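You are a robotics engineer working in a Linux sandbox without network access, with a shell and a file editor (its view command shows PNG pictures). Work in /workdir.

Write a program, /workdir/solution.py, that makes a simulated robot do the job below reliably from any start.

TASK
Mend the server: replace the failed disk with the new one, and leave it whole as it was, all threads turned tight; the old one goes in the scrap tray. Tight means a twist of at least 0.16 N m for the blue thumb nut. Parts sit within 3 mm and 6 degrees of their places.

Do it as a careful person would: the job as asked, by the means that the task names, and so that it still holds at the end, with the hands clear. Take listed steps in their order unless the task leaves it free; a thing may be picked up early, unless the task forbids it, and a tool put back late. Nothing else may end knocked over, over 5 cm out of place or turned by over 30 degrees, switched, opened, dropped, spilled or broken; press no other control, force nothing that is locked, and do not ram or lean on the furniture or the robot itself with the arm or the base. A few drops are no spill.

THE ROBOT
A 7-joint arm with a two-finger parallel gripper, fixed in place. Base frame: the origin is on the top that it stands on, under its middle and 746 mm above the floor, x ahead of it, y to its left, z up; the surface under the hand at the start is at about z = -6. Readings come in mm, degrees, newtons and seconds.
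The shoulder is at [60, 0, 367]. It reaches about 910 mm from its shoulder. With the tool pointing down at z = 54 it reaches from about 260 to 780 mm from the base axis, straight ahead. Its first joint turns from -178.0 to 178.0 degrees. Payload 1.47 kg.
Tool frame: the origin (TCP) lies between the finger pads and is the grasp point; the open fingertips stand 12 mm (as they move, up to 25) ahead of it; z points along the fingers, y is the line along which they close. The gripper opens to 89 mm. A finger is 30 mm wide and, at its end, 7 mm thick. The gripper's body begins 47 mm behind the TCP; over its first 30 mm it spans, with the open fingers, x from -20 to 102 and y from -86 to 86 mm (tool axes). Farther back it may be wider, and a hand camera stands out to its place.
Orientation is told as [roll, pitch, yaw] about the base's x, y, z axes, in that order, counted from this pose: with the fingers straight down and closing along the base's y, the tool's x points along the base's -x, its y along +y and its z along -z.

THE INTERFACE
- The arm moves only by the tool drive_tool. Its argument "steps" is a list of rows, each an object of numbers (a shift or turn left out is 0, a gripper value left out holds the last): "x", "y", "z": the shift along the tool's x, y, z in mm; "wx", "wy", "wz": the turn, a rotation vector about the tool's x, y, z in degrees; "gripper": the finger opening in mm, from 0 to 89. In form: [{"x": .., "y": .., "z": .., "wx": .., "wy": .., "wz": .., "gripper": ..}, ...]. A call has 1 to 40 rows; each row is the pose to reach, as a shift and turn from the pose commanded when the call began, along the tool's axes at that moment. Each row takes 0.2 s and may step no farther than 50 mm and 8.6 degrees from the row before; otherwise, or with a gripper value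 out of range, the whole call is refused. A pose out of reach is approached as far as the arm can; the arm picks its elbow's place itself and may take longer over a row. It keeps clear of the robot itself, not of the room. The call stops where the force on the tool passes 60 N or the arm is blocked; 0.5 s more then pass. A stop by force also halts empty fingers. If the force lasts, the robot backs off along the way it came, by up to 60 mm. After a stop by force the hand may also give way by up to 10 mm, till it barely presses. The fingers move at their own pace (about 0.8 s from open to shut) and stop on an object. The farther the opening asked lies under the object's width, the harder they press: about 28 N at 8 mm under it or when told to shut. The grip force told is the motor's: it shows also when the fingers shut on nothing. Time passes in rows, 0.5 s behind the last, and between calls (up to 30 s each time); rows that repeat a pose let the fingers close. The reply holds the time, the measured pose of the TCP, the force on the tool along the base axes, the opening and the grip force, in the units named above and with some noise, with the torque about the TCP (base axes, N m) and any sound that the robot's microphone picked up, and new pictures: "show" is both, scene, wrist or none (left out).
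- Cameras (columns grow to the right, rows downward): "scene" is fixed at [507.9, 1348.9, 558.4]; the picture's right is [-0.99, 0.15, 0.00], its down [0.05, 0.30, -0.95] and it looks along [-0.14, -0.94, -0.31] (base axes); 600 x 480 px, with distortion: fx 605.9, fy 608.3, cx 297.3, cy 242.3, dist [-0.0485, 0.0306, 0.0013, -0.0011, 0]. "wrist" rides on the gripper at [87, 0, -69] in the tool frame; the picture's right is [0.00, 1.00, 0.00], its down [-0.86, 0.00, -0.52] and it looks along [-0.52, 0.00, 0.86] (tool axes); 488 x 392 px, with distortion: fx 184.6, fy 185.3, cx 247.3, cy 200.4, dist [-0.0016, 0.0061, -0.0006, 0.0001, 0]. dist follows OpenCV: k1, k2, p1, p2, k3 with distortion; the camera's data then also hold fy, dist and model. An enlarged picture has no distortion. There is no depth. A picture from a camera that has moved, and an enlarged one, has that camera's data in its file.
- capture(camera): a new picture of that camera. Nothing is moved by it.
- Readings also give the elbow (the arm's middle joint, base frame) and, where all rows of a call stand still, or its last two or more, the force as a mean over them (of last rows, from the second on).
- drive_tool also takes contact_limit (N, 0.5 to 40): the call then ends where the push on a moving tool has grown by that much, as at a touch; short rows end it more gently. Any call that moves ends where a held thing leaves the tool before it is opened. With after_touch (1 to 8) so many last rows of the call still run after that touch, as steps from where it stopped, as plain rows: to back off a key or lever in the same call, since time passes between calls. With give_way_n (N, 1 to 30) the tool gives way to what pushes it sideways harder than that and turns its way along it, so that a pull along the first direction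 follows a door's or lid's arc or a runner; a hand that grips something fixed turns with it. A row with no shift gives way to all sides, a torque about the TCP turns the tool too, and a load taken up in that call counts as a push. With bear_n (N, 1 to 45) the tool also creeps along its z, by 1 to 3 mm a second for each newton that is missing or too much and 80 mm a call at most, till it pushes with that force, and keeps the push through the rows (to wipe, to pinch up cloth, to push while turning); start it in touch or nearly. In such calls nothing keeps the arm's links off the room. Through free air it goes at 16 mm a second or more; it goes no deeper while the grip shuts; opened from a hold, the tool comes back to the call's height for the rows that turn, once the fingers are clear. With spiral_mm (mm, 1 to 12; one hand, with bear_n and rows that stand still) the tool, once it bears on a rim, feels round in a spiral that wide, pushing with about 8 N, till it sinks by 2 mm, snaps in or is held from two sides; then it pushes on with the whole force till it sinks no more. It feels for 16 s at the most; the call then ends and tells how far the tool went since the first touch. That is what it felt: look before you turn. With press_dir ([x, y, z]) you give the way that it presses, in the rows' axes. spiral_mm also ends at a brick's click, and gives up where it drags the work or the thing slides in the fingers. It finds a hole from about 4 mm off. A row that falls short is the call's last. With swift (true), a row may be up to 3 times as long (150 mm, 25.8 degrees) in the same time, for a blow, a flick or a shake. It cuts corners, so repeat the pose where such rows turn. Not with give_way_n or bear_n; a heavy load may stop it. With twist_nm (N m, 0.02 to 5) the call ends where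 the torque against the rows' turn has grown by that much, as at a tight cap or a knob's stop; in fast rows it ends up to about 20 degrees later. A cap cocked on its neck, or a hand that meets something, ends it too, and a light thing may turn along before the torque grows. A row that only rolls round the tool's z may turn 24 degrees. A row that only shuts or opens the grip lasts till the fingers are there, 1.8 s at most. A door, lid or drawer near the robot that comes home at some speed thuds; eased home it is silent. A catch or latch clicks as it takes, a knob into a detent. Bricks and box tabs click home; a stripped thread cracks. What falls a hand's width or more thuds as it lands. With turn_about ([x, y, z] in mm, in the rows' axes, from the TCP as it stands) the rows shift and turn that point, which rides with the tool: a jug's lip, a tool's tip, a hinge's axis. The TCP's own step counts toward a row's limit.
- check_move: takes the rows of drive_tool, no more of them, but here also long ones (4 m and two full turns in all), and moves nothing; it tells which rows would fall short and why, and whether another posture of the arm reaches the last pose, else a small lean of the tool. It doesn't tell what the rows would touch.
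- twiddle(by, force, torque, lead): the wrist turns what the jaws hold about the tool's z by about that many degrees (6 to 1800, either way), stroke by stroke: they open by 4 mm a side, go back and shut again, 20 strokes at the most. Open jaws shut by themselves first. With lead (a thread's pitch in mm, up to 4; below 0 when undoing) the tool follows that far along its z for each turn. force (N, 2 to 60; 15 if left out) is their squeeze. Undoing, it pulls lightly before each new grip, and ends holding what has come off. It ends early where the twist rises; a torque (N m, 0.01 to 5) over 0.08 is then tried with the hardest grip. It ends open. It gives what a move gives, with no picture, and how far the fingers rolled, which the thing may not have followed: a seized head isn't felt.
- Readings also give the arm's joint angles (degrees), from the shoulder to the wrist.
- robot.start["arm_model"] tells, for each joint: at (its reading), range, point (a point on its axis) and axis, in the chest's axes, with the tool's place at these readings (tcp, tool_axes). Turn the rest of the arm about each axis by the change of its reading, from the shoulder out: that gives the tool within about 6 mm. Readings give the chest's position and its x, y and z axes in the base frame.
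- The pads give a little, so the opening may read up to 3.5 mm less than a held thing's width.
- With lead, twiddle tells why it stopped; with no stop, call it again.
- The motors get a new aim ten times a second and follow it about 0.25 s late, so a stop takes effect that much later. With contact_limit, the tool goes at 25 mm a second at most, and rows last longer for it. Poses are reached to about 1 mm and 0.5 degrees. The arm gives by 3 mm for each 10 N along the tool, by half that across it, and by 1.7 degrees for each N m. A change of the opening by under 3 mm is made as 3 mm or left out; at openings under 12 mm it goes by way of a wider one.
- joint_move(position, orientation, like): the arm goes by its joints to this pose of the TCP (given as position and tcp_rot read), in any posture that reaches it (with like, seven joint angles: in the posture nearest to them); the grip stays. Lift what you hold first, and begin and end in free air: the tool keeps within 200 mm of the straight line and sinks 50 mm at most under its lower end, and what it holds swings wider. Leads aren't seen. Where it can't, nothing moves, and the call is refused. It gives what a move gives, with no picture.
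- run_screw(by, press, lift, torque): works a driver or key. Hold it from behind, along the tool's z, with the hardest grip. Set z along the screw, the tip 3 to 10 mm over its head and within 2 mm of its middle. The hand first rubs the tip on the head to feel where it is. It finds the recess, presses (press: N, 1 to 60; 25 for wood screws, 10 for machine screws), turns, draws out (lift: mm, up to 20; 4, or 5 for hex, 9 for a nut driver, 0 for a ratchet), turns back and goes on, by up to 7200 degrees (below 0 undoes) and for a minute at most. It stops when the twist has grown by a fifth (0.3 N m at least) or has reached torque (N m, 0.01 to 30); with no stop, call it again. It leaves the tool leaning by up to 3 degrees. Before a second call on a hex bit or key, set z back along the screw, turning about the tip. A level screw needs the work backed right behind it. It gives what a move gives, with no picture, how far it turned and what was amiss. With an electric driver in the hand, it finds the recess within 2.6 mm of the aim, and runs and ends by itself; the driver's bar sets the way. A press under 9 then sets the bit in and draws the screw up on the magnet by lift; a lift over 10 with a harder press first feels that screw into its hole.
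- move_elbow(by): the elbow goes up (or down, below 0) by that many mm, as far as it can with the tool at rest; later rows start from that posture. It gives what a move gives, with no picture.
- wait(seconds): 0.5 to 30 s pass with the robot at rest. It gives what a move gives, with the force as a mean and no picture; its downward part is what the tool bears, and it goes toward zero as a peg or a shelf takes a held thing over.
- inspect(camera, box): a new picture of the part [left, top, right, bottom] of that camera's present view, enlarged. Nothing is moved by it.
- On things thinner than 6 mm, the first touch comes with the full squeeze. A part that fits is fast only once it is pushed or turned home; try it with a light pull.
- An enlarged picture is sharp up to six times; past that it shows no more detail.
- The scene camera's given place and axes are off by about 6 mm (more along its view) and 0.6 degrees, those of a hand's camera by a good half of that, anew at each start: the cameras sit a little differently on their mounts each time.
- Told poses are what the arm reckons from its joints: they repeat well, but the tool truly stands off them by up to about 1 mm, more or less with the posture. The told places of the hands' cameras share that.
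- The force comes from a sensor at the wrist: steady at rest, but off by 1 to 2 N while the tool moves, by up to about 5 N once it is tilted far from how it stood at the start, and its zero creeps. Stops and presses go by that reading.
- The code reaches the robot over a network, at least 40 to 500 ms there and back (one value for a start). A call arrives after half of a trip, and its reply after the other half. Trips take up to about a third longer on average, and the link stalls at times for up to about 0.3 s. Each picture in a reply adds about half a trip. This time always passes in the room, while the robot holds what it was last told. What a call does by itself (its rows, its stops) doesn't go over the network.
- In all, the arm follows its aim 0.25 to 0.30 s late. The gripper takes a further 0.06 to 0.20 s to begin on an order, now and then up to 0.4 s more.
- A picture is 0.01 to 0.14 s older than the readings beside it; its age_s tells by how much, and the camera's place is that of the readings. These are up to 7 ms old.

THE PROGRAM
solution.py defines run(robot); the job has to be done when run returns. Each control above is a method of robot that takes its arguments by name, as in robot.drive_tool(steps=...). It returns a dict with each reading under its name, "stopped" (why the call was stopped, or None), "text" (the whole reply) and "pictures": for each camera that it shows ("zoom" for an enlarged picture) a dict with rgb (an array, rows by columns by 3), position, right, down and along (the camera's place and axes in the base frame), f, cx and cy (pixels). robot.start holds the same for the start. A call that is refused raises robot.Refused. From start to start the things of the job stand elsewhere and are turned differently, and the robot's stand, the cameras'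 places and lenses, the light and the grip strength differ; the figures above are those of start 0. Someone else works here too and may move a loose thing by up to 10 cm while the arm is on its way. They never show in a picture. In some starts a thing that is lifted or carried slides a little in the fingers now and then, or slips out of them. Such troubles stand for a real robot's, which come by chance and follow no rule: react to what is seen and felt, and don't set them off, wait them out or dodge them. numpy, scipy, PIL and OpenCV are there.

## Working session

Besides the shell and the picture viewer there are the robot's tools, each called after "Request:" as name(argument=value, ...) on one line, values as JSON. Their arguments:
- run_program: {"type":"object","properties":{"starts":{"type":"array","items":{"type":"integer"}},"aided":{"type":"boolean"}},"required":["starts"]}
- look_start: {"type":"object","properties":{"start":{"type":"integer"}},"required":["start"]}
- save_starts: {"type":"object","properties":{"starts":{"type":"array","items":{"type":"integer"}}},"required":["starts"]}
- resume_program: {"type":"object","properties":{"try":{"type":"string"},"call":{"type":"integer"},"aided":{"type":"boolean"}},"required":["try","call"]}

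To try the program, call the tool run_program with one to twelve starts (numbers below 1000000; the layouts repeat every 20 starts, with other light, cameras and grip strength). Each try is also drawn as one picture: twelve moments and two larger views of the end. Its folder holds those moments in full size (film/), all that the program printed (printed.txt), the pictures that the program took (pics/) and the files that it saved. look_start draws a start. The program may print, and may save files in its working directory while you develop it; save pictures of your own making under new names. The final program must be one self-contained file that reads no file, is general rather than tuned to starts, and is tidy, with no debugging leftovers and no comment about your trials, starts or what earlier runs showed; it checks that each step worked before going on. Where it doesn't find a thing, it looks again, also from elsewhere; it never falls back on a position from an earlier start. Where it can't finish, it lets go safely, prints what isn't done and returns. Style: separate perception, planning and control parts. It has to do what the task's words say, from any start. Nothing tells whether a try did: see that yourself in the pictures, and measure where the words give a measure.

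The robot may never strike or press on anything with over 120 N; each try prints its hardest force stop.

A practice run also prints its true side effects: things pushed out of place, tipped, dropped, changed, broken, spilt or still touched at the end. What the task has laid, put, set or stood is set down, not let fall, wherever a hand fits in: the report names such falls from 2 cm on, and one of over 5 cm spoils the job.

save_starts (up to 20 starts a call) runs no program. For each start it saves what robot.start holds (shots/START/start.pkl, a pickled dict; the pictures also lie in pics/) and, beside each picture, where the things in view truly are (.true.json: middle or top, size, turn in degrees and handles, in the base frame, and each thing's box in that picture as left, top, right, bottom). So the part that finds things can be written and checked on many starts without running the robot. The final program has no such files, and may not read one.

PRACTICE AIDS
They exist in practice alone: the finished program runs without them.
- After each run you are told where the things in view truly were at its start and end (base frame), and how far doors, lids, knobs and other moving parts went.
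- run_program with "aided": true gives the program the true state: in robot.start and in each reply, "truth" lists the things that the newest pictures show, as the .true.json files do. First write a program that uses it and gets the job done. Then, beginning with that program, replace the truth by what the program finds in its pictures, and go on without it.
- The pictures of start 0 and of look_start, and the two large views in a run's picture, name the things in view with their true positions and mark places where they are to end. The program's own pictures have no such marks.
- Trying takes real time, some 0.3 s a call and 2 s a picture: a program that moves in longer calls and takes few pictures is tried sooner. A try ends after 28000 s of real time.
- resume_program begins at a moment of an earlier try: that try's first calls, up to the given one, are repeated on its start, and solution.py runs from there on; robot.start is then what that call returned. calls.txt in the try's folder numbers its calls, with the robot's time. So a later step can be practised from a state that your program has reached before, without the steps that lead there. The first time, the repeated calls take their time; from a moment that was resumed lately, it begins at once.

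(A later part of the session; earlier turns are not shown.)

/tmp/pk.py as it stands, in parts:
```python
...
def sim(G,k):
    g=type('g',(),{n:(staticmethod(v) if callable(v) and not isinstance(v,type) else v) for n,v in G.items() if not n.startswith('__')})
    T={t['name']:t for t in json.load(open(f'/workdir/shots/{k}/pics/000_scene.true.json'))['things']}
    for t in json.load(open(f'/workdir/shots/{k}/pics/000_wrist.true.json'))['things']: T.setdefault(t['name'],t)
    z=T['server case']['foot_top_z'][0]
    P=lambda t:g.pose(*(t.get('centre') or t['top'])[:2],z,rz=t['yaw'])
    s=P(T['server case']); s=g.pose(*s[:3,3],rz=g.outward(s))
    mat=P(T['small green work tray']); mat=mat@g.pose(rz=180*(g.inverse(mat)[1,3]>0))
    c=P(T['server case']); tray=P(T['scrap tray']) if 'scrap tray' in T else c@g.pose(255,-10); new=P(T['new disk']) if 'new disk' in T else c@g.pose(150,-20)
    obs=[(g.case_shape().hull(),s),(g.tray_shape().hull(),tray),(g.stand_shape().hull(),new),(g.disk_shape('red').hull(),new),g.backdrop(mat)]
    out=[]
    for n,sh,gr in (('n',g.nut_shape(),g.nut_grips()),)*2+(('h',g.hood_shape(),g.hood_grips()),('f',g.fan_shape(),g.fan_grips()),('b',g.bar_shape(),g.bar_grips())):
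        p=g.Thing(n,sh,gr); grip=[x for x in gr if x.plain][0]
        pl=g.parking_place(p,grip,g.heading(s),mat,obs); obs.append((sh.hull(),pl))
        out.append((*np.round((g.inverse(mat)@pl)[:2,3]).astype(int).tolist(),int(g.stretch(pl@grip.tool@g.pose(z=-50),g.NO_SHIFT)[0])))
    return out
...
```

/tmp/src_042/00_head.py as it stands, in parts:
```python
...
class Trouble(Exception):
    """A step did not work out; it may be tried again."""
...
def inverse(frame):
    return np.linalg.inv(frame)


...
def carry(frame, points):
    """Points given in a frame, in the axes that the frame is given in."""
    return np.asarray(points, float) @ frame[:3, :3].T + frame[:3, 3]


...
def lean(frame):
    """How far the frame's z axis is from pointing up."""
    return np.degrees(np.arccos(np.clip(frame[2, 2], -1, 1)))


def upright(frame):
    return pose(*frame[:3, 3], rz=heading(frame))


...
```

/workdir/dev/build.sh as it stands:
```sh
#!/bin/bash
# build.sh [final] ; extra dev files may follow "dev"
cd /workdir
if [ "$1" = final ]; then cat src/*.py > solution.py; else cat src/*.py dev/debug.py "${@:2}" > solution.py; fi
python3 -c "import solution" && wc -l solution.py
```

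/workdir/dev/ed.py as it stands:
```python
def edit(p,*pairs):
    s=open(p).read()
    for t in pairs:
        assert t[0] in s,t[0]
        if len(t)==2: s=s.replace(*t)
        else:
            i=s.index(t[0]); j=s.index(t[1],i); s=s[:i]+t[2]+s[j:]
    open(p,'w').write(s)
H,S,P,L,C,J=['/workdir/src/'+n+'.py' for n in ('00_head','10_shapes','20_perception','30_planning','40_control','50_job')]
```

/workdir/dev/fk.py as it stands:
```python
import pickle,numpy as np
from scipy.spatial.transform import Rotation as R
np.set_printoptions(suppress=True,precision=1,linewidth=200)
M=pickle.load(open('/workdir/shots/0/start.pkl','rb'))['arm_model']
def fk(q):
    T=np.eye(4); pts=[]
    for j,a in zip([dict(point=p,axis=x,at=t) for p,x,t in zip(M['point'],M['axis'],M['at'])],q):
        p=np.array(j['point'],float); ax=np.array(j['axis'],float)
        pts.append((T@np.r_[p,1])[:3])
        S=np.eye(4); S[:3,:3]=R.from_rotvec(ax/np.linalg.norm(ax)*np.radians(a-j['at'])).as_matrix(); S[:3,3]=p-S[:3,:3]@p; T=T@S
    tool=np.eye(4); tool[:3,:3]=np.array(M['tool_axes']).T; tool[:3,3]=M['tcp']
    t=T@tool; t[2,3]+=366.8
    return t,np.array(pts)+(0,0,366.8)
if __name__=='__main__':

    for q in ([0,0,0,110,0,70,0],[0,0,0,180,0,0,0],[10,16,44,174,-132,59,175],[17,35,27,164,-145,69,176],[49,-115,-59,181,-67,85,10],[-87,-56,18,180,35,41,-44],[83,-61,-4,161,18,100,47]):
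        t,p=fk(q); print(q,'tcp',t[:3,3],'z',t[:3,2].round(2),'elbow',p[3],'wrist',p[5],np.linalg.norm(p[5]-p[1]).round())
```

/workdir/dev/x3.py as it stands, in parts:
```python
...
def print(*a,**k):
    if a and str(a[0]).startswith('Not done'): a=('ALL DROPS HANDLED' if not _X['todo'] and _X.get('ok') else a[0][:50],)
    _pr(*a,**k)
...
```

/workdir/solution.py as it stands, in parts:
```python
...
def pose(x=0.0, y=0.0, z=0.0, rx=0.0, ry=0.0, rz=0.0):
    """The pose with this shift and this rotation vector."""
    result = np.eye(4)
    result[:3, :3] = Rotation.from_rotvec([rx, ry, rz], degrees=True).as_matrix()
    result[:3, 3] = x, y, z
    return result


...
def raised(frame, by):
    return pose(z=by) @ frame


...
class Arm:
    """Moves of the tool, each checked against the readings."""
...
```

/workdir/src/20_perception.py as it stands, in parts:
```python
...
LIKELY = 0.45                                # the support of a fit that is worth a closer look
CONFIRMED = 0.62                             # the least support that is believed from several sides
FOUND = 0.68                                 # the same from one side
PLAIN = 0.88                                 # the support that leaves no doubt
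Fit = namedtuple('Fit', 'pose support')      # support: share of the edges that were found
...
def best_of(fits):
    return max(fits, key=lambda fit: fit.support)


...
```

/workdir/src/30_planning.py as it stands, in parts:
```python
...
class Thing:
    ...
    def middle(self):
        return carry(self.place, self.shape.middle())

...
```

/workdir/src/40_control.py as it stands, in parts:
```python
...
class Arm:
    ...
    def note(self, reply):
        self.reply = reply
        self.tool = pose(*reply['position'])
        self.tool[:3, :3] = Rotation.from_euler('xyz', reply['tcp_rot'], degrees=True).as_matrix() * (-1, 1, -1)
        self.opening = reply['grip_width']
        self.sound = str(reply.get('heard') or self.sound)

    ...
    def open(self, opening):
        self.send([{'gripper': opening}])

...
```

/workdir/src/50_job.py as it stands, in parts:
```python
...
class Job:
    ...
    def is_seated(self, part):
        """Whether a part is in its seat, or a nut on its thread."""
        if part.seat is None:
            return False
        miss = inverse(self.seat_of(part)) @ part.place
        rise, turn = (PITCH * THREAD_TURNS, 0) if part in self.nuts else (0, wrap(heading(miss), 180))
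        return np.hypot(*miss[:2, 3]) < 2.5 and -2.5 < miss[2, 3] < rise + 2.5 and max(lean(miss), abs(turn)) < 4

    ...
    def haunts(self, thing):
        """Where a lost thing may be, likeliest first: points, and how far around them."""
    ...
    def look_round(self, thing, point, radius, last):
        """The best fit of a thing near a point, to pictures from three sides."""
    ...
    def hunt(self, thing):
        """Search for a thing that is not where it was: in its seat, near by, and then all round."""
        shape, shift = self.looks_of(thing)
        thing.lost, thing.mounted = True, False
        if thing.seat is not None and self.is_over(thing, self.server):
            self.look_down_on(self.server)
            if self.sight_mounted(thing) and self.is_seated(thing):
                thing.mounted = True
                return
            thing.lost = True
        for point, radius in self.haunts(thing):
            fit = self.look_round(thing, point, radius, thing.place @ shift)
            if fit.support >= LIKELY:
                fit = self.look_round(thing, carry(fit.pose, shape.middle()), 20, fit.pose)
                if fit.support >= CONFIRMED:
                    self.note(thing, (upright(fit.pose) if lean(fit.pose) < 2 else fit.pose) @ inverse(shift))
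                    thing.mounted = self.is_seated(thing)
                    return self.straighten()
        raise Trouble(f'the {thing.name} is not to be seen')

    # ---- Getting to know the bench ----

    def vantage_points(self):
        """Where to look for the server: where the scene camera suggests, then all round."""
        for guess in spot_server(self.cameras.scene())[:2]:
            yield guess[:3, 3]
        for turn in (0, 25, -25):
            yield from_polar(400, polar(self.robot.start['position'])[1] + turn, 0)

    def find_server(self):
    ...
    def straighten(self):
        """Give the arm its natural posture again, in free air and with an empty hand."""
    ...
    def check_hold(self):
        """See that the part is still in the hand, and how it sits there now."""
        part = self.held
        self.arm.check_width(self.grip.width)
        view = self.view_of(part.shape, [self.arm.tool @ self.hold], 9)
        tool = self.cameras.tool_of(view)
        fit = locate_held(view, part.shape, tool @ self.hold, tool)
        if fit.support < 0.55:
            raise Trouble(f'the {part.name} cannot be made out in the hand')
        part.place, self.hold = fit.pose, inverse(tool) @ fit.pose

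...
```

```bash
cd /workdir; cat > /tmp/e.py <<'E'
exec(open('/workdir/dev/ed.py').read())
edit(P,("CONFIRMED = 0.62                             # the least support that is believed from several sides\n",
 "FAINT = 0.55                                 # the least support that is believed where there is no other choice\n"
 "CONFIRMED = 0.62                             # the support that ends a search from several sides\n"))
edit(J,("        for point, radius in self.haunts(thing):\n","\n    # ---- Getting to know",
"""        best = Fit(thing.place @ shift, 0.0)
        for point, radius in self.haunts(thing):
            fit = self.look_round(thing, point, radius, thing.place @ shift)
            if fit.support >= LIKELY:
                best = best_of([best, self.look_round(thing, carry(fit.pose, shape.middle()), 20, fit.pose)])
            if best.support >= CONFIRMED:
                break
        if best.support < FAINT:
            raise Trouble(f'the {thing.name} is not to be seen')
        self.note(thing, (upright(best.pose) if lean(best.pose) < 2 else best.pose) @ inverse(shift))
        thing.mounted = self.is_seated(thing)
        self.straighten()
"""),("fit.support < 0.55","fit.support < FAINT"))
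E
python3 /tmp/e.py
sed -i "s/    z=T\['server case'\]\['foot_top_z'\]\[0\]/    T['server case']=T['silver hood']; z=T['silver hood']['foot_top_z'][0]-84/" /tmp/pk.py;  python3 /tmp/pk.py 2>&1 | tail -50 | cut -c1-150
```

```text
multiprocessing.pool.RemoteTraceback: 
"""
Traceback (most recent call last):
  File "/tmp/pk.py", line 23, in f
    def f(k): return sim(A,k),sim(B,k)
                     ~~~^^^^^
  File "/tmp/pk.py", line 12, in sim
    mat=P(T['small green work tray']); mat=mat@g.pose(rz=180*(g.inverse(mat)[1,3]>0))
          ~^^^^^^^^^^^^^^^^^^^^^^^^^
KeyError: 'small green work tray'
"""

The above exception was the direct cause of the following exception:

Traceback (most recent call last):
  File "/tmp/pk.py", line 24, in <module>
    for k,(a,b) in enumerate(Pool(4).map(f,range(20))):
                             ~~~~~~~~~~~^^^^^^^^^^^^^
KeyError: 'small green work tray'
```

```bash
cd /workdir; sed -i "s/mat=P(T\['small green work tray'\]);/mat=P(T['server case'])@g.pose(0,10);/" /tmp/pk.py;  python3 /tmp/pk.py 2>&1 | tail -50 | cut -c1-150
```

```text
0 same 283
1 
  [(-146, 84, 362), (-218, -4, 250), (-210, -84, 192), (-250, 76, 303), (166, 100, 604)]
  [(-146, 84, 362), (-202, 84, 331), (0, -203, 335), (168, -203, 504), (166, 100, 604)] 192
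2 same 330
3 same 316
4 
  [(-146, 84, 296), (-202, 84, 255), (-210, 4, 196), (0, -203, 366), (166, 100, 575)]
  [(-146, 84, 296), (166, 100, 575), (0, -203, 363), (168, -203, 532), (136, -283, 513)] 196
5 same 372
6 same 296
7 
  [(-146, 84, 324), (-218, -4, 213), (0, -203, 353), (-250, 76, 253), (-146, -100, 226)]
  [(-146, 84, 324), (-202, 92, 293), (0, -203, 353), (168, -203, 523), (166, 100, 590)] 213
8 
  [(-146, 84, 321), (-218, -4, 210), (0, -203, 353), (-250, 76, 249), (-146, -100, 225)]
  [(-146, 84, 321), (-202, 92, 289), (0, -203, 353), (168, -203, 523), (158, 92, 577)] 210
9 
  [(-170, -4, 500), (-170, 60, 533), (-178, -84, 473), (0, -203, 271), (142, 100, 351)]
  [(-170, -4, 500), (-170, 60, 533), (-178, -84, 473), (-24, -203, 294), (142, 100, 351)] 271
10 same 341
11 
  [(-170, -4, 495), (-170, 60, 527), (-178, -84, 470), (0, -203, 273), (142, 100, 337)]
  [(-170, -4, 495), (-170, 60, 527), (-178, -84, 470), (-24, -203, 296), (142, 100, 337)] 273
12 same 312
13 
  [(-146, 84, 398), (-218, -4, 288), (-218, -84, 216), (-250, 76, 352), (158, 100, 605)]
  [(-146, 84, 398), (-218, 4, 295), (-250, 76, 351), (0, -203, 315), (158, 100, 605)] 216
14 
  [(-146, 84, 282), (-202, 84, 241), (0, -203, 354), (168, -203, 522), (-146, -100, 209)]
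  [(-146, 92, 287), (166, 100, 561), (0, -203, 354), (168, -203, 522), (136, -283, 505)] 209
15 same 311
16 same 302
17 same 299
18 same 309
19 
  [(-170, -4, 494), (-170, 60, 522), (-178, -84, 474), (0, -203, 282), (142, 100, 315)]
  [(-170, -4, 494), (-170, 60, 522), (-178, -84, 474), (-16, -203, 298), (142, 100, 315)] 282
```

```bash
cd /workdir; python3 - <<'E'
import sys; sys.path.insert(0,'dev')
from fk import *
t,_=fk([53,-24,40,161,11,26,29]); t2,_=fk([-66,-33,162,157,6,-19,39])
open('dev/x8.py','w').write(f'''
def run(robot):
    arm=Arm(robot)
    t=np.array({t.tolist()}); 
    t[:3,:3]=Rotation.from_matrix(t[:3,:3]).as_matrix()
    def j(s): print(s,np.round(arm.reply['joint angles']).tolist(),np.round(arm.reply['elbow']).tolist(),round(arm.tool[2,3]))
    def tr(s,f,*a):
        try: f(*a)
        except Exception as e: print('  !!',str(e)[:100])
        j(s)
    ang=Rotation.from_matrix(t[:3,:3]*(-1,1,-1)).as_euler('xyz',degrees=True)
    arm.note(robot.joint_move(position=t[:3,3].tolist(),orientation=ang.tolist(),like=[53,-24,40,161,11,26,29])); arm.aim=arm.tool; j('start')
    tr('down',arm.feel,raised(arm.aim,{t2[2,3]-t[2,3]}+8),8)
    for k in range(2): tr('up',arm.feel,arm.aim@pose(z=-25),8)
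    for by in (60,60):
        r=robot.move_elbow(by=by); arm.note(r); arm.aim=arm.tool; print(r['stopped'],r['text'][:100]); j('elbow')
    tr('up',arm.feel,arm.aim@pose(z=-25),8)
    tr('up',arm.move,raised(arm.aim,150))
''')
E
cat src/*.py dev/x8.py > solution.py
```

```text
(no output)
```

Request:
run_program(starts=[0], aided=true)

```text
start 0: the program ran to its end; ended at 23 s after 8 calls; force stops 0; side effects: none; picture: runs/043_start0/film.png
truly, at the start (base frame, mm): silver hood middle [389.0, 300.0, 124.0], turned -126.0 degrees; new disk middle [284.0, 191.0, 54.0], turned -126.0 degrees; blue thumb nut middle [423.0, 347.0, 157.0], turned 155.0 degrees; blue thumb nut middle [354.0, 253.0, 156.0], turned -91.0 degrees; scrap tray top [230.0, 100.0, 4.0], turned -126.0 degrees; server case middle [389.0, 300.0, 80.0], turned -126.0 degrees; small green work tray middle [397.0, 294.0, 11.0], turned -126.0 degrees
truly, at the end (base frame, mm): silver hood middle [389.0, 300.0, 124.0], turned -126.0 degrees; new disk middle [284.0, 191.0, 54.0], turned -126.0 degrees; blue thumb nut middle [423.0, 347.0, 157.0], turned 155.0 degrees; blue thumb nut middle [354.0, 253.0, 156.0], turned -91.0 degrees; scrap tray top [230.0, 100.0, 4.0], turned -126.0 degrees; scrap tray middle [230.0, 100.0, 15.0], turned -126.0 degrees; server case middle [389.0, 300.0, 80.0], turned -126.0 degrees; small green work tray middle [397.0, 294.0, 11.0], turned -126.0 degrees
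start [53.0, -24.0, 40.0, 161.0, 12.0, 26.0, 28.0] [-16.0, -45.0, 651.0] 216
down [50.0, 31.0, 27.0, 144.0, -110.0, 20.0, 127.0] [164.0, 161.0, 595.0] 25
up [49.0, 24.0, 28.0, 148.0, -104.0, 18.0, 123.0] [147.0, 140.0, 615.0] 49
up [49.0, 18.0, 30.0, 152.0, -95.0, 15.0, 116.0] [128.0, 116.0, 633.0] 72
None time_s: 17.9
position: [82.5, 342.5, 72.4]
tcp_rot: [0.7, 15.6, -126.1]
force: [0.0, -0.1, -0.3]
tor
elbow [49.0, 18.0, 30.0, 152.0, -95.0, 15.0, 116.0] [128.0, 116.0, 632.0] 72
None time_s: 18.9
position: [82.5, 342.5, 72.4]
tcp_rot: [0.7, 15.6, -126.1]
force: [0.1, 0.0, -0.3]
torq
elbow [49.0, 18.0, 30.0, 152.0, -95.0, 15.0, 116.0] [128.0, 116.0, 633.0] 72
up [48.0, 10.0, 32.0, 156.0, -82.0, 12.0, 105.0] [102.0, 87.0, 649.0] 97
up [77.0, -29.0, 16.0, 162.0, -4.0, 34.0, 41.0] [23.0, -93.0, 647.0] 248
```

```bash
cd /workdir; dev/build.sh; cat dev/sum.py | head -30
```

```text
2235 solution.py
import sys,re,glob
for run in sorted(glob.glob(f'runs/{sys.argv[1]}*'),key=lambda r:int(r.split('start')[1])):
    L=open(run+'/log.txt').read().split('\n'); tq=[];on=False;weak=[];wig=[];tr=[];part='';snd=[];slide=[]
    for i,l in enumerate(L):
        m=re.search(r'> (?:grasp|pick_up) (.*)',l)
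        if m: part=m.group(1)[:6]
        if '> tighten' in l: on=True; tq.append([])
        elif on and 'send' in l:
            if "'gripper': 33" in l or 'send 1 ' not in l: on=False
            elif 'wz' in l: tq[-1].append(round(100*float(re.search(r"Tz (\S+)",l).group(1))))
        m=re.search(r'locate\w* v(\d+) (.*) sup (\S+)',l)
        if m and float(m.group(3))<0.78: weak.append(f'v{int(m.group(1))}:{m.group(2)[:6]}={m.group(3)}')
        if 'locate_held' in l:
            d=[float(x) for x in re.search(r' d \[(.*)\]',l).group(1).split()]
            if max(map(abs,d))>2.5: slide.append(f"v{int(m.group(1))}:{part}{[round(x) for x in d]}".replace(' ',''))
        if 'WIGGLE' in l: wig.append(part)
        if '!!' in l and '!!' not in L[i-1]: tr.append(f"L{i+1} {l.split()[0]}s {l.split('!!')[1][:100]} ({part})")
        if 'send' in l and re.search('thud|crack|pop|snap|click',l): snd.append(re.search('thud|crack|pop|snap|click',l).group(0)+':'+part[:3])
    print('==',run[5:],'untwist',sum('UNTWIST' in l for l in L),'wig',*wig,'| snd',*snd)
    print('   tq',*[f'{len(t)}:{t[-3:]}'.replace(' ','') for t in tq],'| weak',*weak[:14],'| slide' if slide else '',*slide)
    for t in tr[:8]: print('   ',t)
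```

Request:
run_program(starts=[92,94,95,96,97,99,101,104,107,108,109,113])

```text
start 92: the program ran to its end; ended at 981 s after 565 calls; force stops 0; side effects: none; picture: runs/044_start92/film.png
truly, at the start (base frame, mm): silver hood middle [513.0, -74.0, 124.0], turned -172.0 degrees; new disk middle [361.0, -75.0, 54.0], turned -172.0 degrees; blue thumb nut middle [570.0, -65.0, 155.0], turned -50.0 degrees; blue thumb nut middle [455.0, -82.0, 156.0], turned 96.0 degrees; scrap tray top [259.0, -100.0, 4.0], turned -172.0 degrees; server leaflet middle [558.0, -355.0, 126.0], turned -167.0 degrees; scrap tray middle [259.0, -100.0, 15.0], turned -172.0 degrees
truly, at the end (base frame, mm): silver hood middle [512.0, -74.0, 124.0], turned -172.0 degrees; blue thumb nut middle [570.0, -65.0, 155.0], turned -24.0 degrees; blue thumb nut middle [455.0, -82.0, 155.0], turned -34.0 degrees; failed disk middle [259.0, -109.0, 7.0], turned -107.0 degrees; scrap tray top [259.0, -100.0, 4.0], turned -172.0 degrees; server case middle [513.0, -74.0, 80.0], turned -172.0 degrees; small green work tray middle [514.0, -84.0, 11.0], turned -172.0 degrees; server leaflet middle [558.0, -355.0, 126.0], turned -167.0 degrees; scrap tray middle [259.0, -100.0, 15.0], turned -172.0 degrees
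The server is mended.
t 980.6

start 94: the program ran to its end; ended at 1147 s after 544 calls; force stops 0; side effects: none; picture: runs/044_start94/film.png
truly, at the start (base frame, mm): silver hood middle [304.0, 370.0, 125.0], turned 40.0 degrees; new disk middle [431.0, 452.0, 55.0], turned 40.0 degrees; blue thumb nut middle [259.0, 333.0, 157.0], turned 74.0 degrees; blue thumb nut middle [348.0, 408.0, 158.0], turned 31.0 degrees; scrap tray top [505.0, 527.0, 5.0], turned 40.0 degrees; server case middle [304.0, 370.0, 81.0], turned 40.0 degrees; server leaflet middle [158.0, 597.0, 127.0], turned 40.0 degrees; small green work tray middle [297.0, 378.0, 12.0], turned 40.0 degrees
truly, at the end (base frame, mm): silver hood middle [305.0, 370.0, 125.0], turned 40.0 degrees; blue thumb nut middle [260.0, 333.0, 156.0], turned 113.0 degrees; blue thumb nut middle [349.0, 407.0, 156.0], turned -132.0 degrees; failed disk middle [510.0, 522.0, 8.0], turned -51.0 degrees; scrap tray top [506.0, 527.0, 5.0], turned 40.0 degrees; server case middle [305.0, 370.0, 81.0], turned 40.0 degrees; small green work tray middle [298.0, 378.0, 12.0], turned 40.0 degrees; server leaflet middle [158.0, 597.0, 127.0], turned 40.0 degrees; scrap tray middle [506.0, 527.0, 16.0], turned 40.0 degrees
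The server is mended.
t 1146.4

start 95: the program ran to its end; ended at 1123 s after 623 calls; force stops 1, the hardest at 60 N; side effects: none; picture: runs/044_start95/film.png
truly, at the start (base frame, mm): silver hood middle [520.0, -34.0, 127.0], turned -168.0 degrees; new disk middle [370.0, -47.0, 56.0], turned -168.0 degrees; blue thumb nut middle [577.0, -21.0, 158.0], turned -168.0 degrees; blue thumb nut middle [464.0, -46.0, 158.0], turned -62.0 degrees; scrap tray top [269.0, -79.0, 6.0], turned -168.0 degrees; server leaflet middle [550.0, -342.0, 129.0], turned -163.0 degrees; scrap tray middle [269.0, -79.0, 17.0], turned -168.0 degrees; server case middle [520.0, -34.0, 83.0], turned -168.0 degrees; small green work tray middle [522.0, -44.0, 13.0], turned -168.0 degrees
truly, at the end (base frame, mm): silver hood middle [521.0, -35.0, 127.0], turned -167.0 degrees; blue thumb nut middle [577.0, -21.0, 158.0], turned -114.0 degrees; blue thumb nut middle [464.0, -47.0, 158.0], turned -6.0 degrees; failed disk middle [271.0, -85.0, 10.0], turned -85.0 degrees; scrap tray top [269.0, -79.0, 6.0], turned -168.0 degrees; server case middle [520.0, -34.0, 83.0], turned -167.0 degrees; small green work tray middle [523.0, -43.0, 13.0], turned -168.0 degrees; server leaflet middle [550.0, -342.0, 129.0], turned -163.0 degrees; scrap tray middle [269.0, -79.0, 17.0], turned -168.0 degrees
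Trouble: stopped in row 1: the force on the tool passed its limit at 60 N (the readings are from after the stop).
The server is mended.
t 1123.0

start 96: the program ran to its end; ended at 1089 s after 579 calls; force stops 0; side effects: none; picture: runs/044_start96/film.png
truly, at the start (base frame, mm): silver hood middle [480.0, -152.0, 127.0], turned 178.0 degrees; new disk middle [331.0, -126.0, 56.0], turned 178.0 degrees; blue thumb nut middle [538.0, -155.0, 158.0], turned 178.0 degrees; blue thumb nut middle [422.0, -150.0, 158.0], turned 178.0 degrees; server case middle [480.0, -152.0, 83.0], turned 178.0 degrees; small green work tray middle [479.0, -162.0, 13.0], turned 178.0 degrees
truly, at the end (base frame, mm): silver hood middle [479.0, -152.0, 127.0], turned 178.0 degrees; blue thumb nut middle [537.0, -154.0, 158.0], turned -135.0 degrees; blue thumb nut middle [421.0, -150.0, 158.0], turned -135.0 degrees; failed disk middle [225.0, -136.0, 10.0], turned -165.0 degrees; scrap tray top [225.0, -131.0, 6.0], turned 177.0 degrees; server case middle [479.0, -152.0, 83.0], turned 178.0 degrees; small green work tray middle [479.0, -162.0, 13.0], turned 177.0 degrees; server leaflet middle [515.0, -461.0, 129.0], turned -179.0 degrees; scrap tray middle [225.0, -131.0, 17.0], turned 177.0 degrees
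The server is mended.
t 1089.2

start 97: the program ran to its end; ended at 1109 s after 596 calls; force stops 0; side effects: none; picture: runs/044_start97/film.png
truly, at the start (base frame, mm): silver hood middle [420.0, -272.0, 127.0], turned 179.0 degrees; new disk middle [271.0, -250.0, 57.0], turned 179.0 degrees; blue thumb nut middle [478.0, -272.0, 159.0], turned 179.0 degrees; blue thumb nut middle [362.0, -271.0, 159.0], turned 179.0 degrees; scrap tray top [165.0, -259.0, 7.0], turned 179.0 degrees; scrap tray middle [165.0, -259.0, 18.0], turned 179.0 degrees
truly, at the end (base frame, mm): silver hood middle [421.0, -271.0, 127.0], turned 179.0 degrees; blue thumb nut middle [479.0, -272.0, 159.0], turned -166.0 degrees; blue thumb nut middle [363.0, -271.0, 159.0], turned -72.0 degrees; failed disk middle [166.0, -264.0, 11.0], turned -132.0 degrees; scrap tray top [166.0, -258.0, 7.0], turned 179.0 degrees; server case middle [421.0, -272.0, 83.0], turned 179.0 degrees; small green work tray middle [420.0, -282.0, 14.0], turned 179.0 degrees; server leaflet middle [432.0, -585.0, 130.0], turned 176.0 degrees; scrap tray middle [166.0, -258.0, 18.0], turned 179.0 degrees
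Trouble: stopped in row 22: the held thing left the tool.
The server is mended.
t 1109.2

start 99: the program ran to its end; ended at 1068 s after 572 calls; force stops 0; side effects: none; picture: runs/044_start99/film.png
truly, at the start (base frame, mm): silver hood middle [431.0, 185.0, 127.0], turned -122.0 degrees; new disk middle [335.0, 68.0, 56.0], turned -122.0 degrees; blue thumb nut middle [461.0, 235.0, 158.0], turned -122.0 degrees; blue thumb nut middle [400.0, 136.0, 158.0], turned -122.0 degrees; scrap tray top [288.0, -26.0, 6.0], turned -122.0 degrees; server case middle [431.0, 185.0, 82.0], turned -122.0 degrees; small green work tray middle [439.0, 180.0, 13.0], turned -122.0 degrees
truly, at the end (base frame, mm): silver hood middle [429.0, 187.0, 126.0], turned -122.0 degrees; blue thumb nut middle [461.0, 235.0, 158.0], turned -94.0 degrees; blue thumb nut middle [400.0, 137.0, 158.0], turned -31.0 degrees; failed disk middle [293.0, -29.0, 10.0], turned -47.0 degrees; scrap tray top [288.0, -25.0, 6.0], turned -122.0 degrees; server case middle [430.0, 186.0, 82.0], turned -122.0 degrees; small green work tray middle [439.0, 180.0, 13.0], turned -122.0 degrees; scrap tray middle [288.0, -25.0, 17.0], turned -122.0 degrees; server leaflet middle [748.0, 102.0, 129.0], turned -118.0 degrees
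The server is mended.
t 1067.8

start 101: the program ran to its end; ended at 982 s after 535 calls; force stops 0; side effects: none; picture: runs/044_start101/film.png
truly, at the start (base frame, mm): silver hood middle [400.0, -339.0, 122.0], turned -77.0 degrees; new disk middle [415.0, -489.0, 52.0], turned -77.0 degrees; blue thumb nut middle [386.0, -282.0, 153.0], turned -77.0 degrees; blue thumb nut middle [413.0, -395.0, 154.0], turned -77.0 degrees; scrap tray top [449.0, -589.0, 2.0], turned -77.0 degrees
truly, at the end (base frame, mm): silver hood middle [400.0, -340.0, 122.0], turned -77.0 degrees; blue thumb nut middle [386.0, -283.0, 153.0], turned -9.0 degrees; blue thumb nut middle [413.0, -396.0, 153.0], turned 179.0 degrees; failed disk middle [447.0, -591.0, 5.0], turned -143.0 degrees; scrap tray top [449.0, -589.0, 2.0], turned -77.0 degrees; server case middle [400.0, -339.0, 78.0], turned -77.0 degrees; small green work tray middle [409.0, -337.0, 9.0], turned -77.0 degrees; server leaflet middle [668.0, -217.0, 124.0], turned -81.0 degrees; scrap tray middle [449.0, -589.0, 13.0], turned -77.0 degrees
The server is mended.
t 981.4

start 104: the program ran to its end; ended at 753 s after 285 calls; force stops 0; side effects: nas hood on the floor; picture: runs/044_start104/film.png
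truly, at the start (base frame, mm): silver hood middle [401.0, -303.0, 128.0], turned -59.0 degrees; new disk middle [462.0, -442.0, 57.0], turned -59.0 degrees; blue thumb nut middle [371.0, -254.0, 159.0], turned -59.0 degrees; blue thumb nut middle [431.0, -353.0, 159.0], turned -59.0 degrees; scrap tray top [525.0, -526.0, 7.0], turned -59.0 degrees; server leaflet middle [638.0, -137.0, 130.0], turned -53.0 degrees; server case middle [401.0, -303.0, 83.0], turned -59.0 degrees
truly, at the end (base frame, mm): yellow clamp bar middle [401.0, -304.0, 130.0], turned -59.0 degrees; twin fan deck middle [401.0, -304.0, 142.0], turned -59.0 degrees; good disk middle [383.0, -273.0, 71.0], turned -59.0 degrees; good disk middle [395.0, -294.0, 71.0], turned -59.0 degrees; new disk middle [462.0, -442.0, 57.0], turned -59.0 degrees; good disk middle [420.0, -335.0, 71.0], turned -59.0 degrees; blue thumb nut middle [406.0, -130.0, 10.0], turned -180.0 degrees; blue thumb nut middle [578.0, -380.0, 10.0], turned -34.0 degrees; failed disk middle [407.0, -314.0, 71.0], turned -59.0 degrees; scrap tray top [525.0, -527.0, 7.0], turned -59.0 degrees; server case middle [401.0, -304.0, 83.0], turned -59.0 degrees; small green work tray middle [410.0, -299.0, 14.0], turned -59.0 degrees; server leaflet middle [638.0, -137.0, 130.0], turned -53.0 degrees; scrap tray middle [525.0, -527.0, 18.0], turned -59.0 degrees
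Trouble: stopped in row 9: the held thing left the tool.
Trouble: there is no way to grip the hood.
Trouble: there is no way to grip the hood.
Trouble: there is no way to grip the hood.
Trouble: there is no way to grip the hood.
Trouble: there is no way to grip the hood.
Trouble: there is no way to grip the hood.
Trouble: there is no way to grip the hood.
Trouble: there is no way to grip the hood.
Trouble: there is no way to grip the hood.
Trouble: there is no way to grip the hood.
Trouble: there is no way to grip the hood.
Trouble: there is no way to grip the hood.
Trouble: there is no way to grip the hood.
Trouble: there is no way to grip the hood.
Not done: take off the hood; take off the fan deck; take off the clamp bar; find the failed disk; scrap the failed disk; fit the new disk; put back the clamp bar; put back the fan deck; put back the hood; tighten the second thumb nut; tighten the first thumb nut.
t 752.6

start 107: the program ran to its end; ended at 1036 s after 543 calls; force stops 0; side effects: none; picture: runs/044_start107/film.png
truly, at the start (base frame, mm): silver hood middle [304.0, -399.0, 126.0], turned -82.0 degrees; new disk middle [306.0, -551.0, 56.0], turned -82.0 degrees; blue thumb nut middle [296.0, -342.0, 158.0], turned -39.0 degrees; blue thumb nut middle [312.0, -457.0, 159.0], turned -106.0 degrees; scrap tray top [331.0, -653.0, 6.0], turned -82.0 degrees; server case middle [304.0, -399.0, 82.0], turned -82.0 degrees; small green work tray middle [314.0, -398.0, 13.0], turned -82.0 degrees
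truly, at the end (base frame, mm): silver hood middle [303.0, -398.0, 126.0], turned -82.0 degrees; blue thumb nut middle [295.0, -342.0, 157.0], turned -26.0 degrees; blue thumb nut middle [311.0, -457.0, 157.0], turned 27.0 degrees; failed disk middle [325.0, -653.0, 9.0], turned -179.0 degrees; scrap tray top [331.0, -653.0, 6.0], turned -82.0 degrees; server case middle [303.0, -399.0, 82.0], turned -82.0 degrees; small green work tray middle [314.0, -398.0, 13.0], turned -82.0 degrees; scrap tray middle [331.0, -653.0, 17.0], turned -82.0 degrees; server leaflet middle [628.0, -433.0, 128.0], turned -79.0 degrees
The server is mended.
t 1035.9

start 108: the program ran to its end; ended at 1096 s after 566 calls; force stops 0; side effects: none; picture: runs/044_start108/film.png
truly, at the start (base frame, mm): silver hood middle [436.0, -275.0, 127.0], turned -59.0 degrees; new disk middle [495.0, -414.0, 56.0], turned -59.0 degrees; blue thumb nut middle [406.0, -225.0, 158.0], turned -59.0 degrees; blue thumb nut middle [465.0, -325.0, 158.0], turned -59.0 degrees; scrap tray top [557.0, -499.0, 6.0], turned -59.0 degrees; server leaflet middle [654.0, -43.0, 129.0], turned -61.0 degrees; server case middle [436.0, -275.0, 82.0], turned -59.0 degrees; small green work tray middle [444.0, -270.0, 13.0], turned -59.0 degrees
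truly, at the end (base frame, mm): silver hood middle [435.0, -275.0, 126.0], turned -60.0 degrees; blue thumb nut middle [406.0, -225.0, 158.0], turned 7.0 degrees; blue thumb nut middle [464.0, -325.0, 158.0], turned 137.0 degrees; failed disk middle [552.0, -502.0, 10.0], turned -147.0 degrees; scrap tray top [557.0, -499.0, 6.0], turned -59.0 degrees; server case middle [435.0, -275.0, 82.0], turned -60.0 degrees; small green work tray middle [444.0, -270.0, 13.0], turned -59.0 degrees; server leaflet middle [654.0, -43.0, 129.0], turned -61.0 degrees; scrap tray middle [557.0, -499.0, 17.0], turned -59.0 degrees
The server is mended.
t 1095.8

start 109: the program ran to its end; ended at 1068 s after 603 calls; force stops 0; side effects: none; picture: runs/044_start109/film.png
truly, at the start (base frame, mm): silver hood middle [395.0, -269.0, 130.0], turned 180.0 degrees; new disk middle [246.0, -247.0, 59.0], turned 180.0 degrees; blue thumb nut middle [453.0, -269.0, 161.0], turned 180.0 degrees; blue thumb nut middle [337.0, -268.0, 161.0], turned -90.0 degrees; server case middle [395.0, -269.0, 85.0], turned 180.0 degrees; small green work tray middle [395.0, -279.0, 16.0], turned 180.0 degrees
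truly, at the end (base frame, mm): silver hood middle [395.0, -269.0, 130.0], turned 179.0 degrees; blue thumb nut middle [453.0, -269.0, 161.0], turned -144.0 degrees; blue thumb nut middle [337.0, -268.0, 161.0], turned 20.0 degrees; failed disk middle [141.0, -264.0, 13.0], turned -127.0 degrees; scrap tray top [141.0, -256.0, 9.0], turned 179.0 degrees; server case middle [395.0, -269.0, 85.0], turned 179.0 degrees; small green work tray middle [395.0, -279.0, 16.0], turned 179.0 degrees; server leaflet middle [372.0, -577.0, 132.0], turned 179.0 degrees; scrap tray middle [141.0, -256.0, 20.0], turned 179.0 degrees
The server is mended.
t 1068.4

start 113: the program ran to its end; ended at 1104 s after 564 calls; force stops 0; side effects: none; picture: runs/044_start113/film.png
truly, at the start (base frame, mm): silver hood middle [357.0, 388.0, 130.0], turned 11.0 degrees; new disk middle [508.0, 398.0, 59.0], turned 11.0 degrees; blue thumb nut middle [300.0, 377.0, 162.0], turned 94.0 degrees; blue thumb nut middle [414.0, 400.0, 162.0], turned 152.0 degrees; scrap tray top [609.0, 428.0, 9.0], turned 11.0 degrees
truly, at the end (base frame, mm): silver hood middle [358.0, 390.0, 130.0], turned 11.0 degrees; blue thumb nut middle [301.0, 378.0, 161.0], turned -48.0 degrees; blue thumb nut middle [415.0, 400.0, 161.0], turned -36.0 degrees; failed disk middle [611.0, 426.0, 13.0], turned -69.0 degrees; scrap tray top [610.0, 428.0, 9.0], turned 11.0 degrees; server case middle [358.0, 389.0, 86.0], turned 11.0 degrees; small green work tray middle [356.0, 399.0, 16.0], turned 11.0 degrees; server leaflet middle [412.0, 702.0, 132.0], turned 9.0 degrees; scrap tray middle [610.0, 428.0, 20.0], turned 11.0 degrees
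The server is mended.
t 1103.4
```

View /workdir/runs/044_start104/film.png

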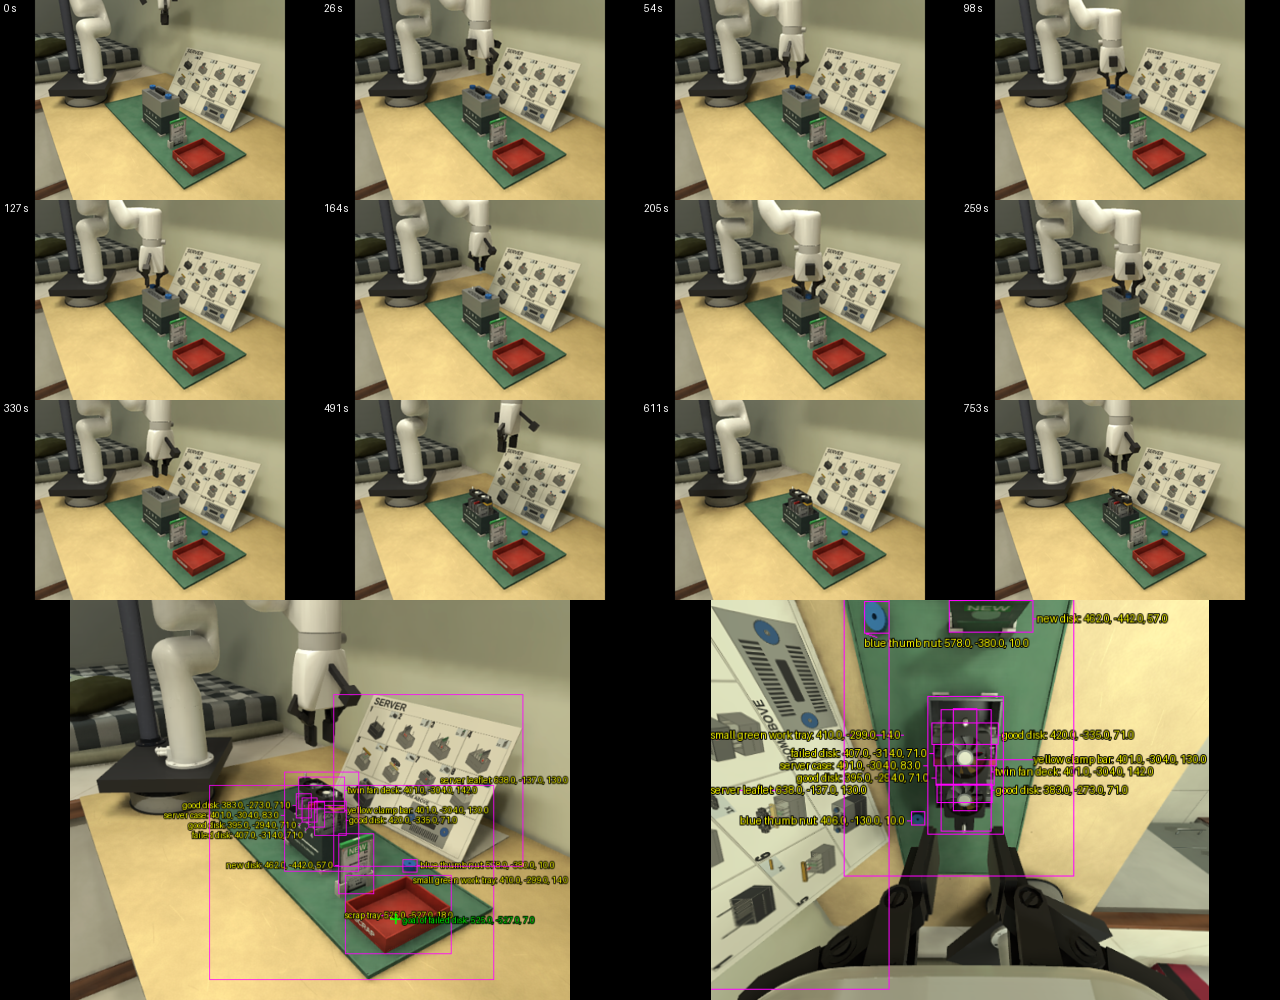

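```bash
cd /workdir; python3 dev/sum.py 044 | cut -c1-210 | grep -v "no way to grip"; n=$(grep -n "left the tool" runs/044_start104/log.txt | head -1 | cut -d: -f1); sed -n "$((n-8)),$((n+30))p" runs/044_start104/log.txt | grep -v " > " | sed 's/  */ /g' | cut -c1-200; python3 dev/hunts.py 044
```

```text
== 044_start92 untwist 1 wig second | snd pop:fai snap:new
   tq 9:[29,29,45] 13:[13,27,29] | weak v8:scrap =0.77 | slide v50:failed[0,-1,-6,0,0,0] v60:newdi[0,-1,-4,0,0,0]
== 044_start94 untwist 2 wig second | snd pop:fai snap:new
   tq 11:[24,33,38] 8:[9,26,34] | weak v8:scrap =0.69 
== 044_start95 untwist 5 wig fan de | snd pop:fai snap:new
   tq 10:[34,32,43] 7:[31,34,30] | weak v101:stud=0.68 
    L460 629.1s  let_go Trouble('stopped in row 1: the force on the tool passed its limit at 60 N (the readings are  (fan de)
== 044_start96 untwist 2 wig | snd pop:fai snap:new
   tq 11:[34,30,32] 11:[28,35,39] | weak v8:scrap =0.74 v81:hood=0.72 
== 044_start97 untwist 2 wig hood | snd thud:fir pop:fai snap:new
   tq 9:[26,31,46] 8:[31,29,31] | weak v8:scrap =0.74 | slide v96:hood[0,0,-3,0,0,0]
    L71 141.8s  park Trouble('stopped in row 22: the held thing left the tool') (first )
== 044_start99 untwist 2 wig clamp  hood second first  | snd pop:fai snap:new
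   tq 7:[33,28,40] 14:[16,9,6] 4:[33,36,50] | weak 
== 044_start101 untwist 4 wig second | snd pop:fai snap:new
   tq 6:[30,25,29] 6:[19,42,31] | weak v8:scrap =0.69 
== 044_start104 untwist 2 wig | snd thud:hoo
   tq | weak v8:scrap =0.71 v27:hood=0.53 v30:hood=0.59 v33:hood=0.40 v36:hood=0.45 v39:hood=0.44 v42:hood=0.52 v45:hood=0.40 v48:hood=0.62 v51:hood=0.46 
    L178 355.0s  park Trouble('stopped in row 9: the held thing left the tool') (hood)
== 044_start107 untwist 5 wig first  | snd pop:fai snap:new
   tq 12:[26,28,42] 7:[27,41,44] | weak v8:scrap =0.66 | slide v50:failed[1,0,-3,0,-1,0] v60:newdi[0,0,-3,0,0,0] v68:clamp[0,0,-3,0,0,0] v84:hood[0,0,-3,0,0,0]
== 044_start108 untwist 6 wig | snd pop:fai snap:new
   tq 12:[33,35,39] 5:[25,25,37] | weak v8:scrap =0.70 
== 044_start109 untwist 4 wig | snd pop:fai snap:new
   tq 13:[38,40,33] 8:[8,29,38] | weak v106:first =0.02 
== 044_start113 untwist 4 wig new di clamp  second first  | snd pop:fai snap:new
   tq 9:[29,30,29] 5:[30,27,28] | weak v8:scrap =0.68 
 344.8 send 4 {'z': -10.0} {'contact_limit': 10} -> [ 0.3 -0.5 183.9 0.1 179.9] F [0.1, 0.2, -2.4] Tz 0.02 g 14.0 j -47 10 5 130 -1 40 18 
 349.1 send 16 {'z': -77.8} {'contact_limit': 10} -> [ -0.3 -0.8 261.7 0.1 179.9] F [0.3, -0.1, -2.5] Tz 0.01 g 14.0 j -47 2 5 125 0 53 17 
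 349.1 locate_held v026 hood sup 1.00 at [ -0.3 -0.6 171.6 0.1 0.1] d [ 0.14 -0.12 0. 0.06 0.03 0.2 ] 0.0s
 349.1 SPOT hood [ -0.2 -191.9 -6.1 -0. 0.1]
 351.8 send 3 {'z': -15.9} -> [ 0. -0.5 278.2 0.1 179.9] F [0.0, 0.2, -2.2] Tz 0.0 g 14.0 j -46 0 5 124 0 56 17 
 355.0 send 9 {'x': -0.4, 'y': 191.5} -> [ 0.2 -192.4 277.9 0.1 179.9] F [-0.2, -0.3, 0.7] Tz 0.01 g 0.0 j -57 -2 -9 127 0 55 -8 STOP 9: the held thing left the tool thud
 355.0 !! park Trouble('stopped in row 9: the held thing left the tool')
 355.0 !! take_off Trouble('stopped in row 9: the held thing left the tool')
 358.9 send 1 {'gripper': 8.0} -> [ 0.2 -192.4 277.8 0.1 179.9] F [0.1, -0.1, 0.6] Tz 0.02 g 8.1 j -57 -2 -9 127 0 55 -8 
 361.2 send 6 {'z': -30.0} {'contact_limit': 10} -> [ 0.2 -192.5 308.2 0.1 179.9] F [0.0, 0.2, 0.4] Tz 0.01 g 8.1 j -57 -4 -9 124 -1 60 -7 
 362.7 send 2 {'z': -12.3} -> [ 0.1 -192.6 320.8 0.1 179.9] F [-0.4, 0.3, 0.7] Tz 0.01 g 8.1 j -57 -5 -9 123 -1 62 -7 
 364.6 send 4 {'x': 78.8, 'y': -59.9, 'z': -9.8, 'wy': -0.8} -> [ 79.3 -132. 330.4 0. 179.2] F [0.3, 0.4, 0.3] Tz 0.02 g 88.8 j -53 10 -6 104 1 68 -1 
 368.6 send 6 {'x': -186.8, 'y': -11.1, 'z': 2.9, 'wx': 0.4, 'wy': 26.1, 'wz': -1.9} -> [-108.6 -121.3 328.9 1.9 154.4] F [0.4, -0.3, 0.2] Tz -0.01 g 88.4 j -81 -53 24 163 30 45 -22 
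 372.0 send 8 {'x': 54.8, 'y': 219.1, 'z': 25.8, 'wx': -7.8, 'wy': -19.4, 'wz': 28.4} -> [ -40.5 -339.1 330.2 -27.4 174.5] F [-0.3, 0.0, 0.3] Tz 0.01 g 88.4 j -112 -9 24 126 5 57 -4 
 372.0 locate_anywhere v027 hood sup 0.53 at [-0.7 1.2 54.3 -1. 6. ] 25.9s
 399.7 send 13 {'x': -119.6, 'y': -418.7, 'z': -11.4, 'wx': 1.2, 'wy': -7.6, 'wz': -52.0} -> [ 45. 88.8 329.6 24.9 177.2] F [0.1, -0.1, 0.2] Tz 0.01 g 88.4 j -76 20 49 98 -15 73 10 
 403.8 send 6 {'x': -201.6, 'y': -9.7, 'z': 9.5, 'wx': 0.4, 'wy': 30.9, 'wz': -1.7} -> [-142.4 13.2 329.1 26.2 151.6] F [0.7, 0.2, 0.7] Tz -0.03 g 88.4 j -21 -53 -12 166 -17 38 12 
 407.5 send 9 {'x': 68.1, 'y': 218.3, 'z': 36.5, 'wx': -7.9, 'wy': -23.4, 'wz': 27.3} -> [ 24.2 -148.3 330. -2. 175.4] F [-0.1, -0.2, 1.0] Tz 0.03 g 88.4 j -28 -6 -32 122 -4 58 3 
 407.5 locate_anywhere v030 hood sup 0.59 at [-2.4 -2. 61.9 -0.1 6. ] 16.9s
 426.2 send 5 {'x': 147.1, 'y': -23.4, 'z': 11.1, 'wx': 0.6, 'wy': 24.1, 'wz': -2.1} -> [ 172.5 -130. 330.4 0.3 151.8] F [0.2, 0.2, 0.5] Tz 0.0 g 88.4 j -29 11 -30 115 11 28 -8 
 428.3 send 2 {'x': -15.5, 'y': 1.2, 'z': -8.4, 'wy': 2.5} -> [ 155. -130.4 330.4 0.2 149.1] F [0.3, -0.2, 0.8] Tz 0.0 g 88.4 j -28 7 -31 121 8 22 -6 
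 431.2 send 6 {'x': -6.7, 'y': 174.3, 'z': -4.0, 'wx': -8.0, 'wy': -4.3, 'wz': 14.6} -> [ 147.4 -305.1 330.6 -16.5 153.2] F [0.4, 0.6, 0.9] Tz -0.03 g 88.4 j -39 13 -38 113 14 31 -10 
 431.2 locate_anywhere v033 hood sup 0.40 at [221. -41.1 68. 5.3 85.5] 26.7s
 459.0 send 13 {'x': -215.2, 'y': -394.4, 'z': -107.5, 'wx': 12.5, 'wy': -21.2, 'wz': -45.5} -> [ 27.6 141.2 329.3 30.4 175.5] F [0.2, -0.2, 1.2] Tz 0.02 g 88.4 j -12 10 -17 105 3 61 -2 
 462.0 send 6 {'x': -188.9, 'y': -39.5, 'z': -13.6, 'wx': 1.9, 'wy': 26.2, 'wz': -6.2} -> [-155.9 78.9 328.8 36.9 149.3] F [0.6, 0.0, 0.9] Tz 0.0 g 88.4 j -14 -46 -9 165 -13 31 9 
 465.4 send 8 {'x': 86.6, 'y': 216.4, 'z': 50.8, 'wx': -8.1, 'wy': -23.8, 'wz': 24.4} -> [ 54.7 -33.7 329.8 11.7 173.6] F [0.0, 0.2, 1.0] Tz 0.02 g 88.4 j -21 2 -26 116 1 57 -1 
 465.4 locate_anywhere v036 hood sup 0.45 at [ -6.2 9.5 47.3 163.6 104.5] 24.5s
44.97.14 first  r 220 0.90 ? None
44.97.17 first  r 20 0.96 ? None
44.104.27 hood r 220 0.53 ? None
44.104.30 hood r 20 0.59 ? None
44.104.33 hood r 220 0.40 ? None
44.104.36 hood r 220 0.45 ? None
44.104.39 hood r 20 0.44 ? None
44.104.42 hood r 220 0.52 ? None
44.104.45 hood r 20 0.40 ? None
44.104.48 hood r 220 0.62 ? None
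44.104.51 hood r 20 0.46 ? None
44.109.107 first  r 220 0.92 ? None
44.109.110 first  r 20 0.97 ? None
```

```bash
cd /workdir; n=$(grep -n "passed its limit" runs/044_start95/log.txt | head -1 | cut -d: -f1); sed -n "$((n-16)),$((n+12))p" runs/044_start95/log.txt | sed 's/  */ /g; s/ j .* STOP/ STOP/; s/ j [-0-9 ]*//' | cut -c1-170
```

```text
 608.4 > lower_into
 610.8 send 7 {'z': -147.6} -> [ 0.5 192.6 213.5 -0.2 179.8] F [0.6, 0.1, -0.7] Tz 0.0 g 47.9
 613.3 send 9 {'x': -0.6, 'y': 192.6, 'wy': 0.4, 'wz': -0.3} -> [ -0.9 -0.4 213. -0.1 179.8] F [0.6, -0.2, -0.7] Tz 0.01 g 47.9
 614.6 send 3 {'z': 13.3} {'contact_limit': 8} -> [ -1.1 0.2 199.5 -0.1 179.9] F [0.4, -0.4, -0.4] Tz 0.01 g 47.9
 614.6 > check_hold
 614.6 locate_held v076 fan deck sup 0.93 at [ -1. 0.1 175.1 -0.3 0.1] d [-0.07 0.01 -0.04 0.02 0.06 -0. ] 0.0s
 615.8 send 1 {'z': 8.0} -> [ -0.4 -0.1 192.2 -0.1 179.8] F [0.2, -0.1, -0.3] Tz 0.01 g 47.9
 616.7 send 1 {'z': 4.0} {'contact_limit': 6} -> [ -0.7 -0. 188.2 -0.1 179.9] F [0.6, -0.1, -1.1] Tz 0.0 g 47.9
 617.6 send 1 {'x': 0.6} -> [ -0.4 -0.4 187.3 0.3 179.4] F [0.1, -0.1, -1.0] Tz 0.01 g 47.9
 618.5 send 1 {'x': 0.4, 'z': -0.8} -> [ -0.4 -0.2 189. 0.4 179.8] F [0.3, -0.2, -0.7] Tz 0.0 g 47.9
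 619.4 send 1 {'x': 0.4, 'z': 0.4} -> [ 1.3 -0. 188.5 -0.1 179.9] F [0.3, 0.0, -0.5] Tz 0.0 g 47.9
 621.7 send 8 {'z': 9.0} {'contact_limit': 5} -> [ 0.9 -0. 179.6 -0.1 179.8] F [-0.1, 0.2, -0.6] Tz 0.0 g 47.9
 623.2 send 6 {'z': 17.0} {'contact_limit': 5} -> [ 0.9 -0. 172.8 -0.1 179.9] F [0.5, -0.1, -0.7] Tz 0.01 g 47.9 STOP 4: touch 
 627.9 send 1 {'WIGGLE': 1.0} -> [ 1.1 -0.4 156.1 0.1 179.9] F [-2.6, -1.2, 3.2] Tz -0.07 g 47.9
 627.9 
 627.9 > let_go
 629.1 send 1 {'gripper': 60.0} -> [ 1.3 -0.1 156. 0.1 179.8] F [0.6, -0.2, -0.1] Tz 0.0 g 59.5 STOP 1: the force on the tool passed its limit at 60 N (the readings a 
 629.1 !! let_go Trouble('stopped in row 1: the force on the tool passed its limit at 60 N (the readings are from after the stop)')
 629.1 !! put_back Trouble('stopped in row 1: the force on the tool passed its limit at 60 N (the readings are from after the stop)')
 629.1 > recover
 631.8 send 1 {'gripper': 56.3} -> [ 1.1 0. 156. 0.1 179.8] F [0.4, -0.3, -0.1] Tz 0.0 g 56.4
 633.7 send 6 {'z': -30.0} {'contact_limit': 10} -> [ 0.7 -0.6 186.5 0.1 179.8] F [0.1, -0.3, 0.0] Tz 0.0 g 56.4
 633.7 > retrieve fan deck
 633.7 > find fan deck
 635.1 send 3 {'z': -44.7} -> [ 0.9 -0.4 230.6 0.1 179.8] F [0.3, -0.6, -0.1] Tz 0.0 g 59.5
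 635.1 locate_among v077 fan deck sup 0.96 at [ 0.8 -0.1 131.7 0.3 0.2] d [ 0.04 -0.03 -0.06 -0. 0.01 0.35] 0.3s
 635.1 > pick_up fan deck
 635.1 > reach_for fan deck
 635.1 > find fan deck
```

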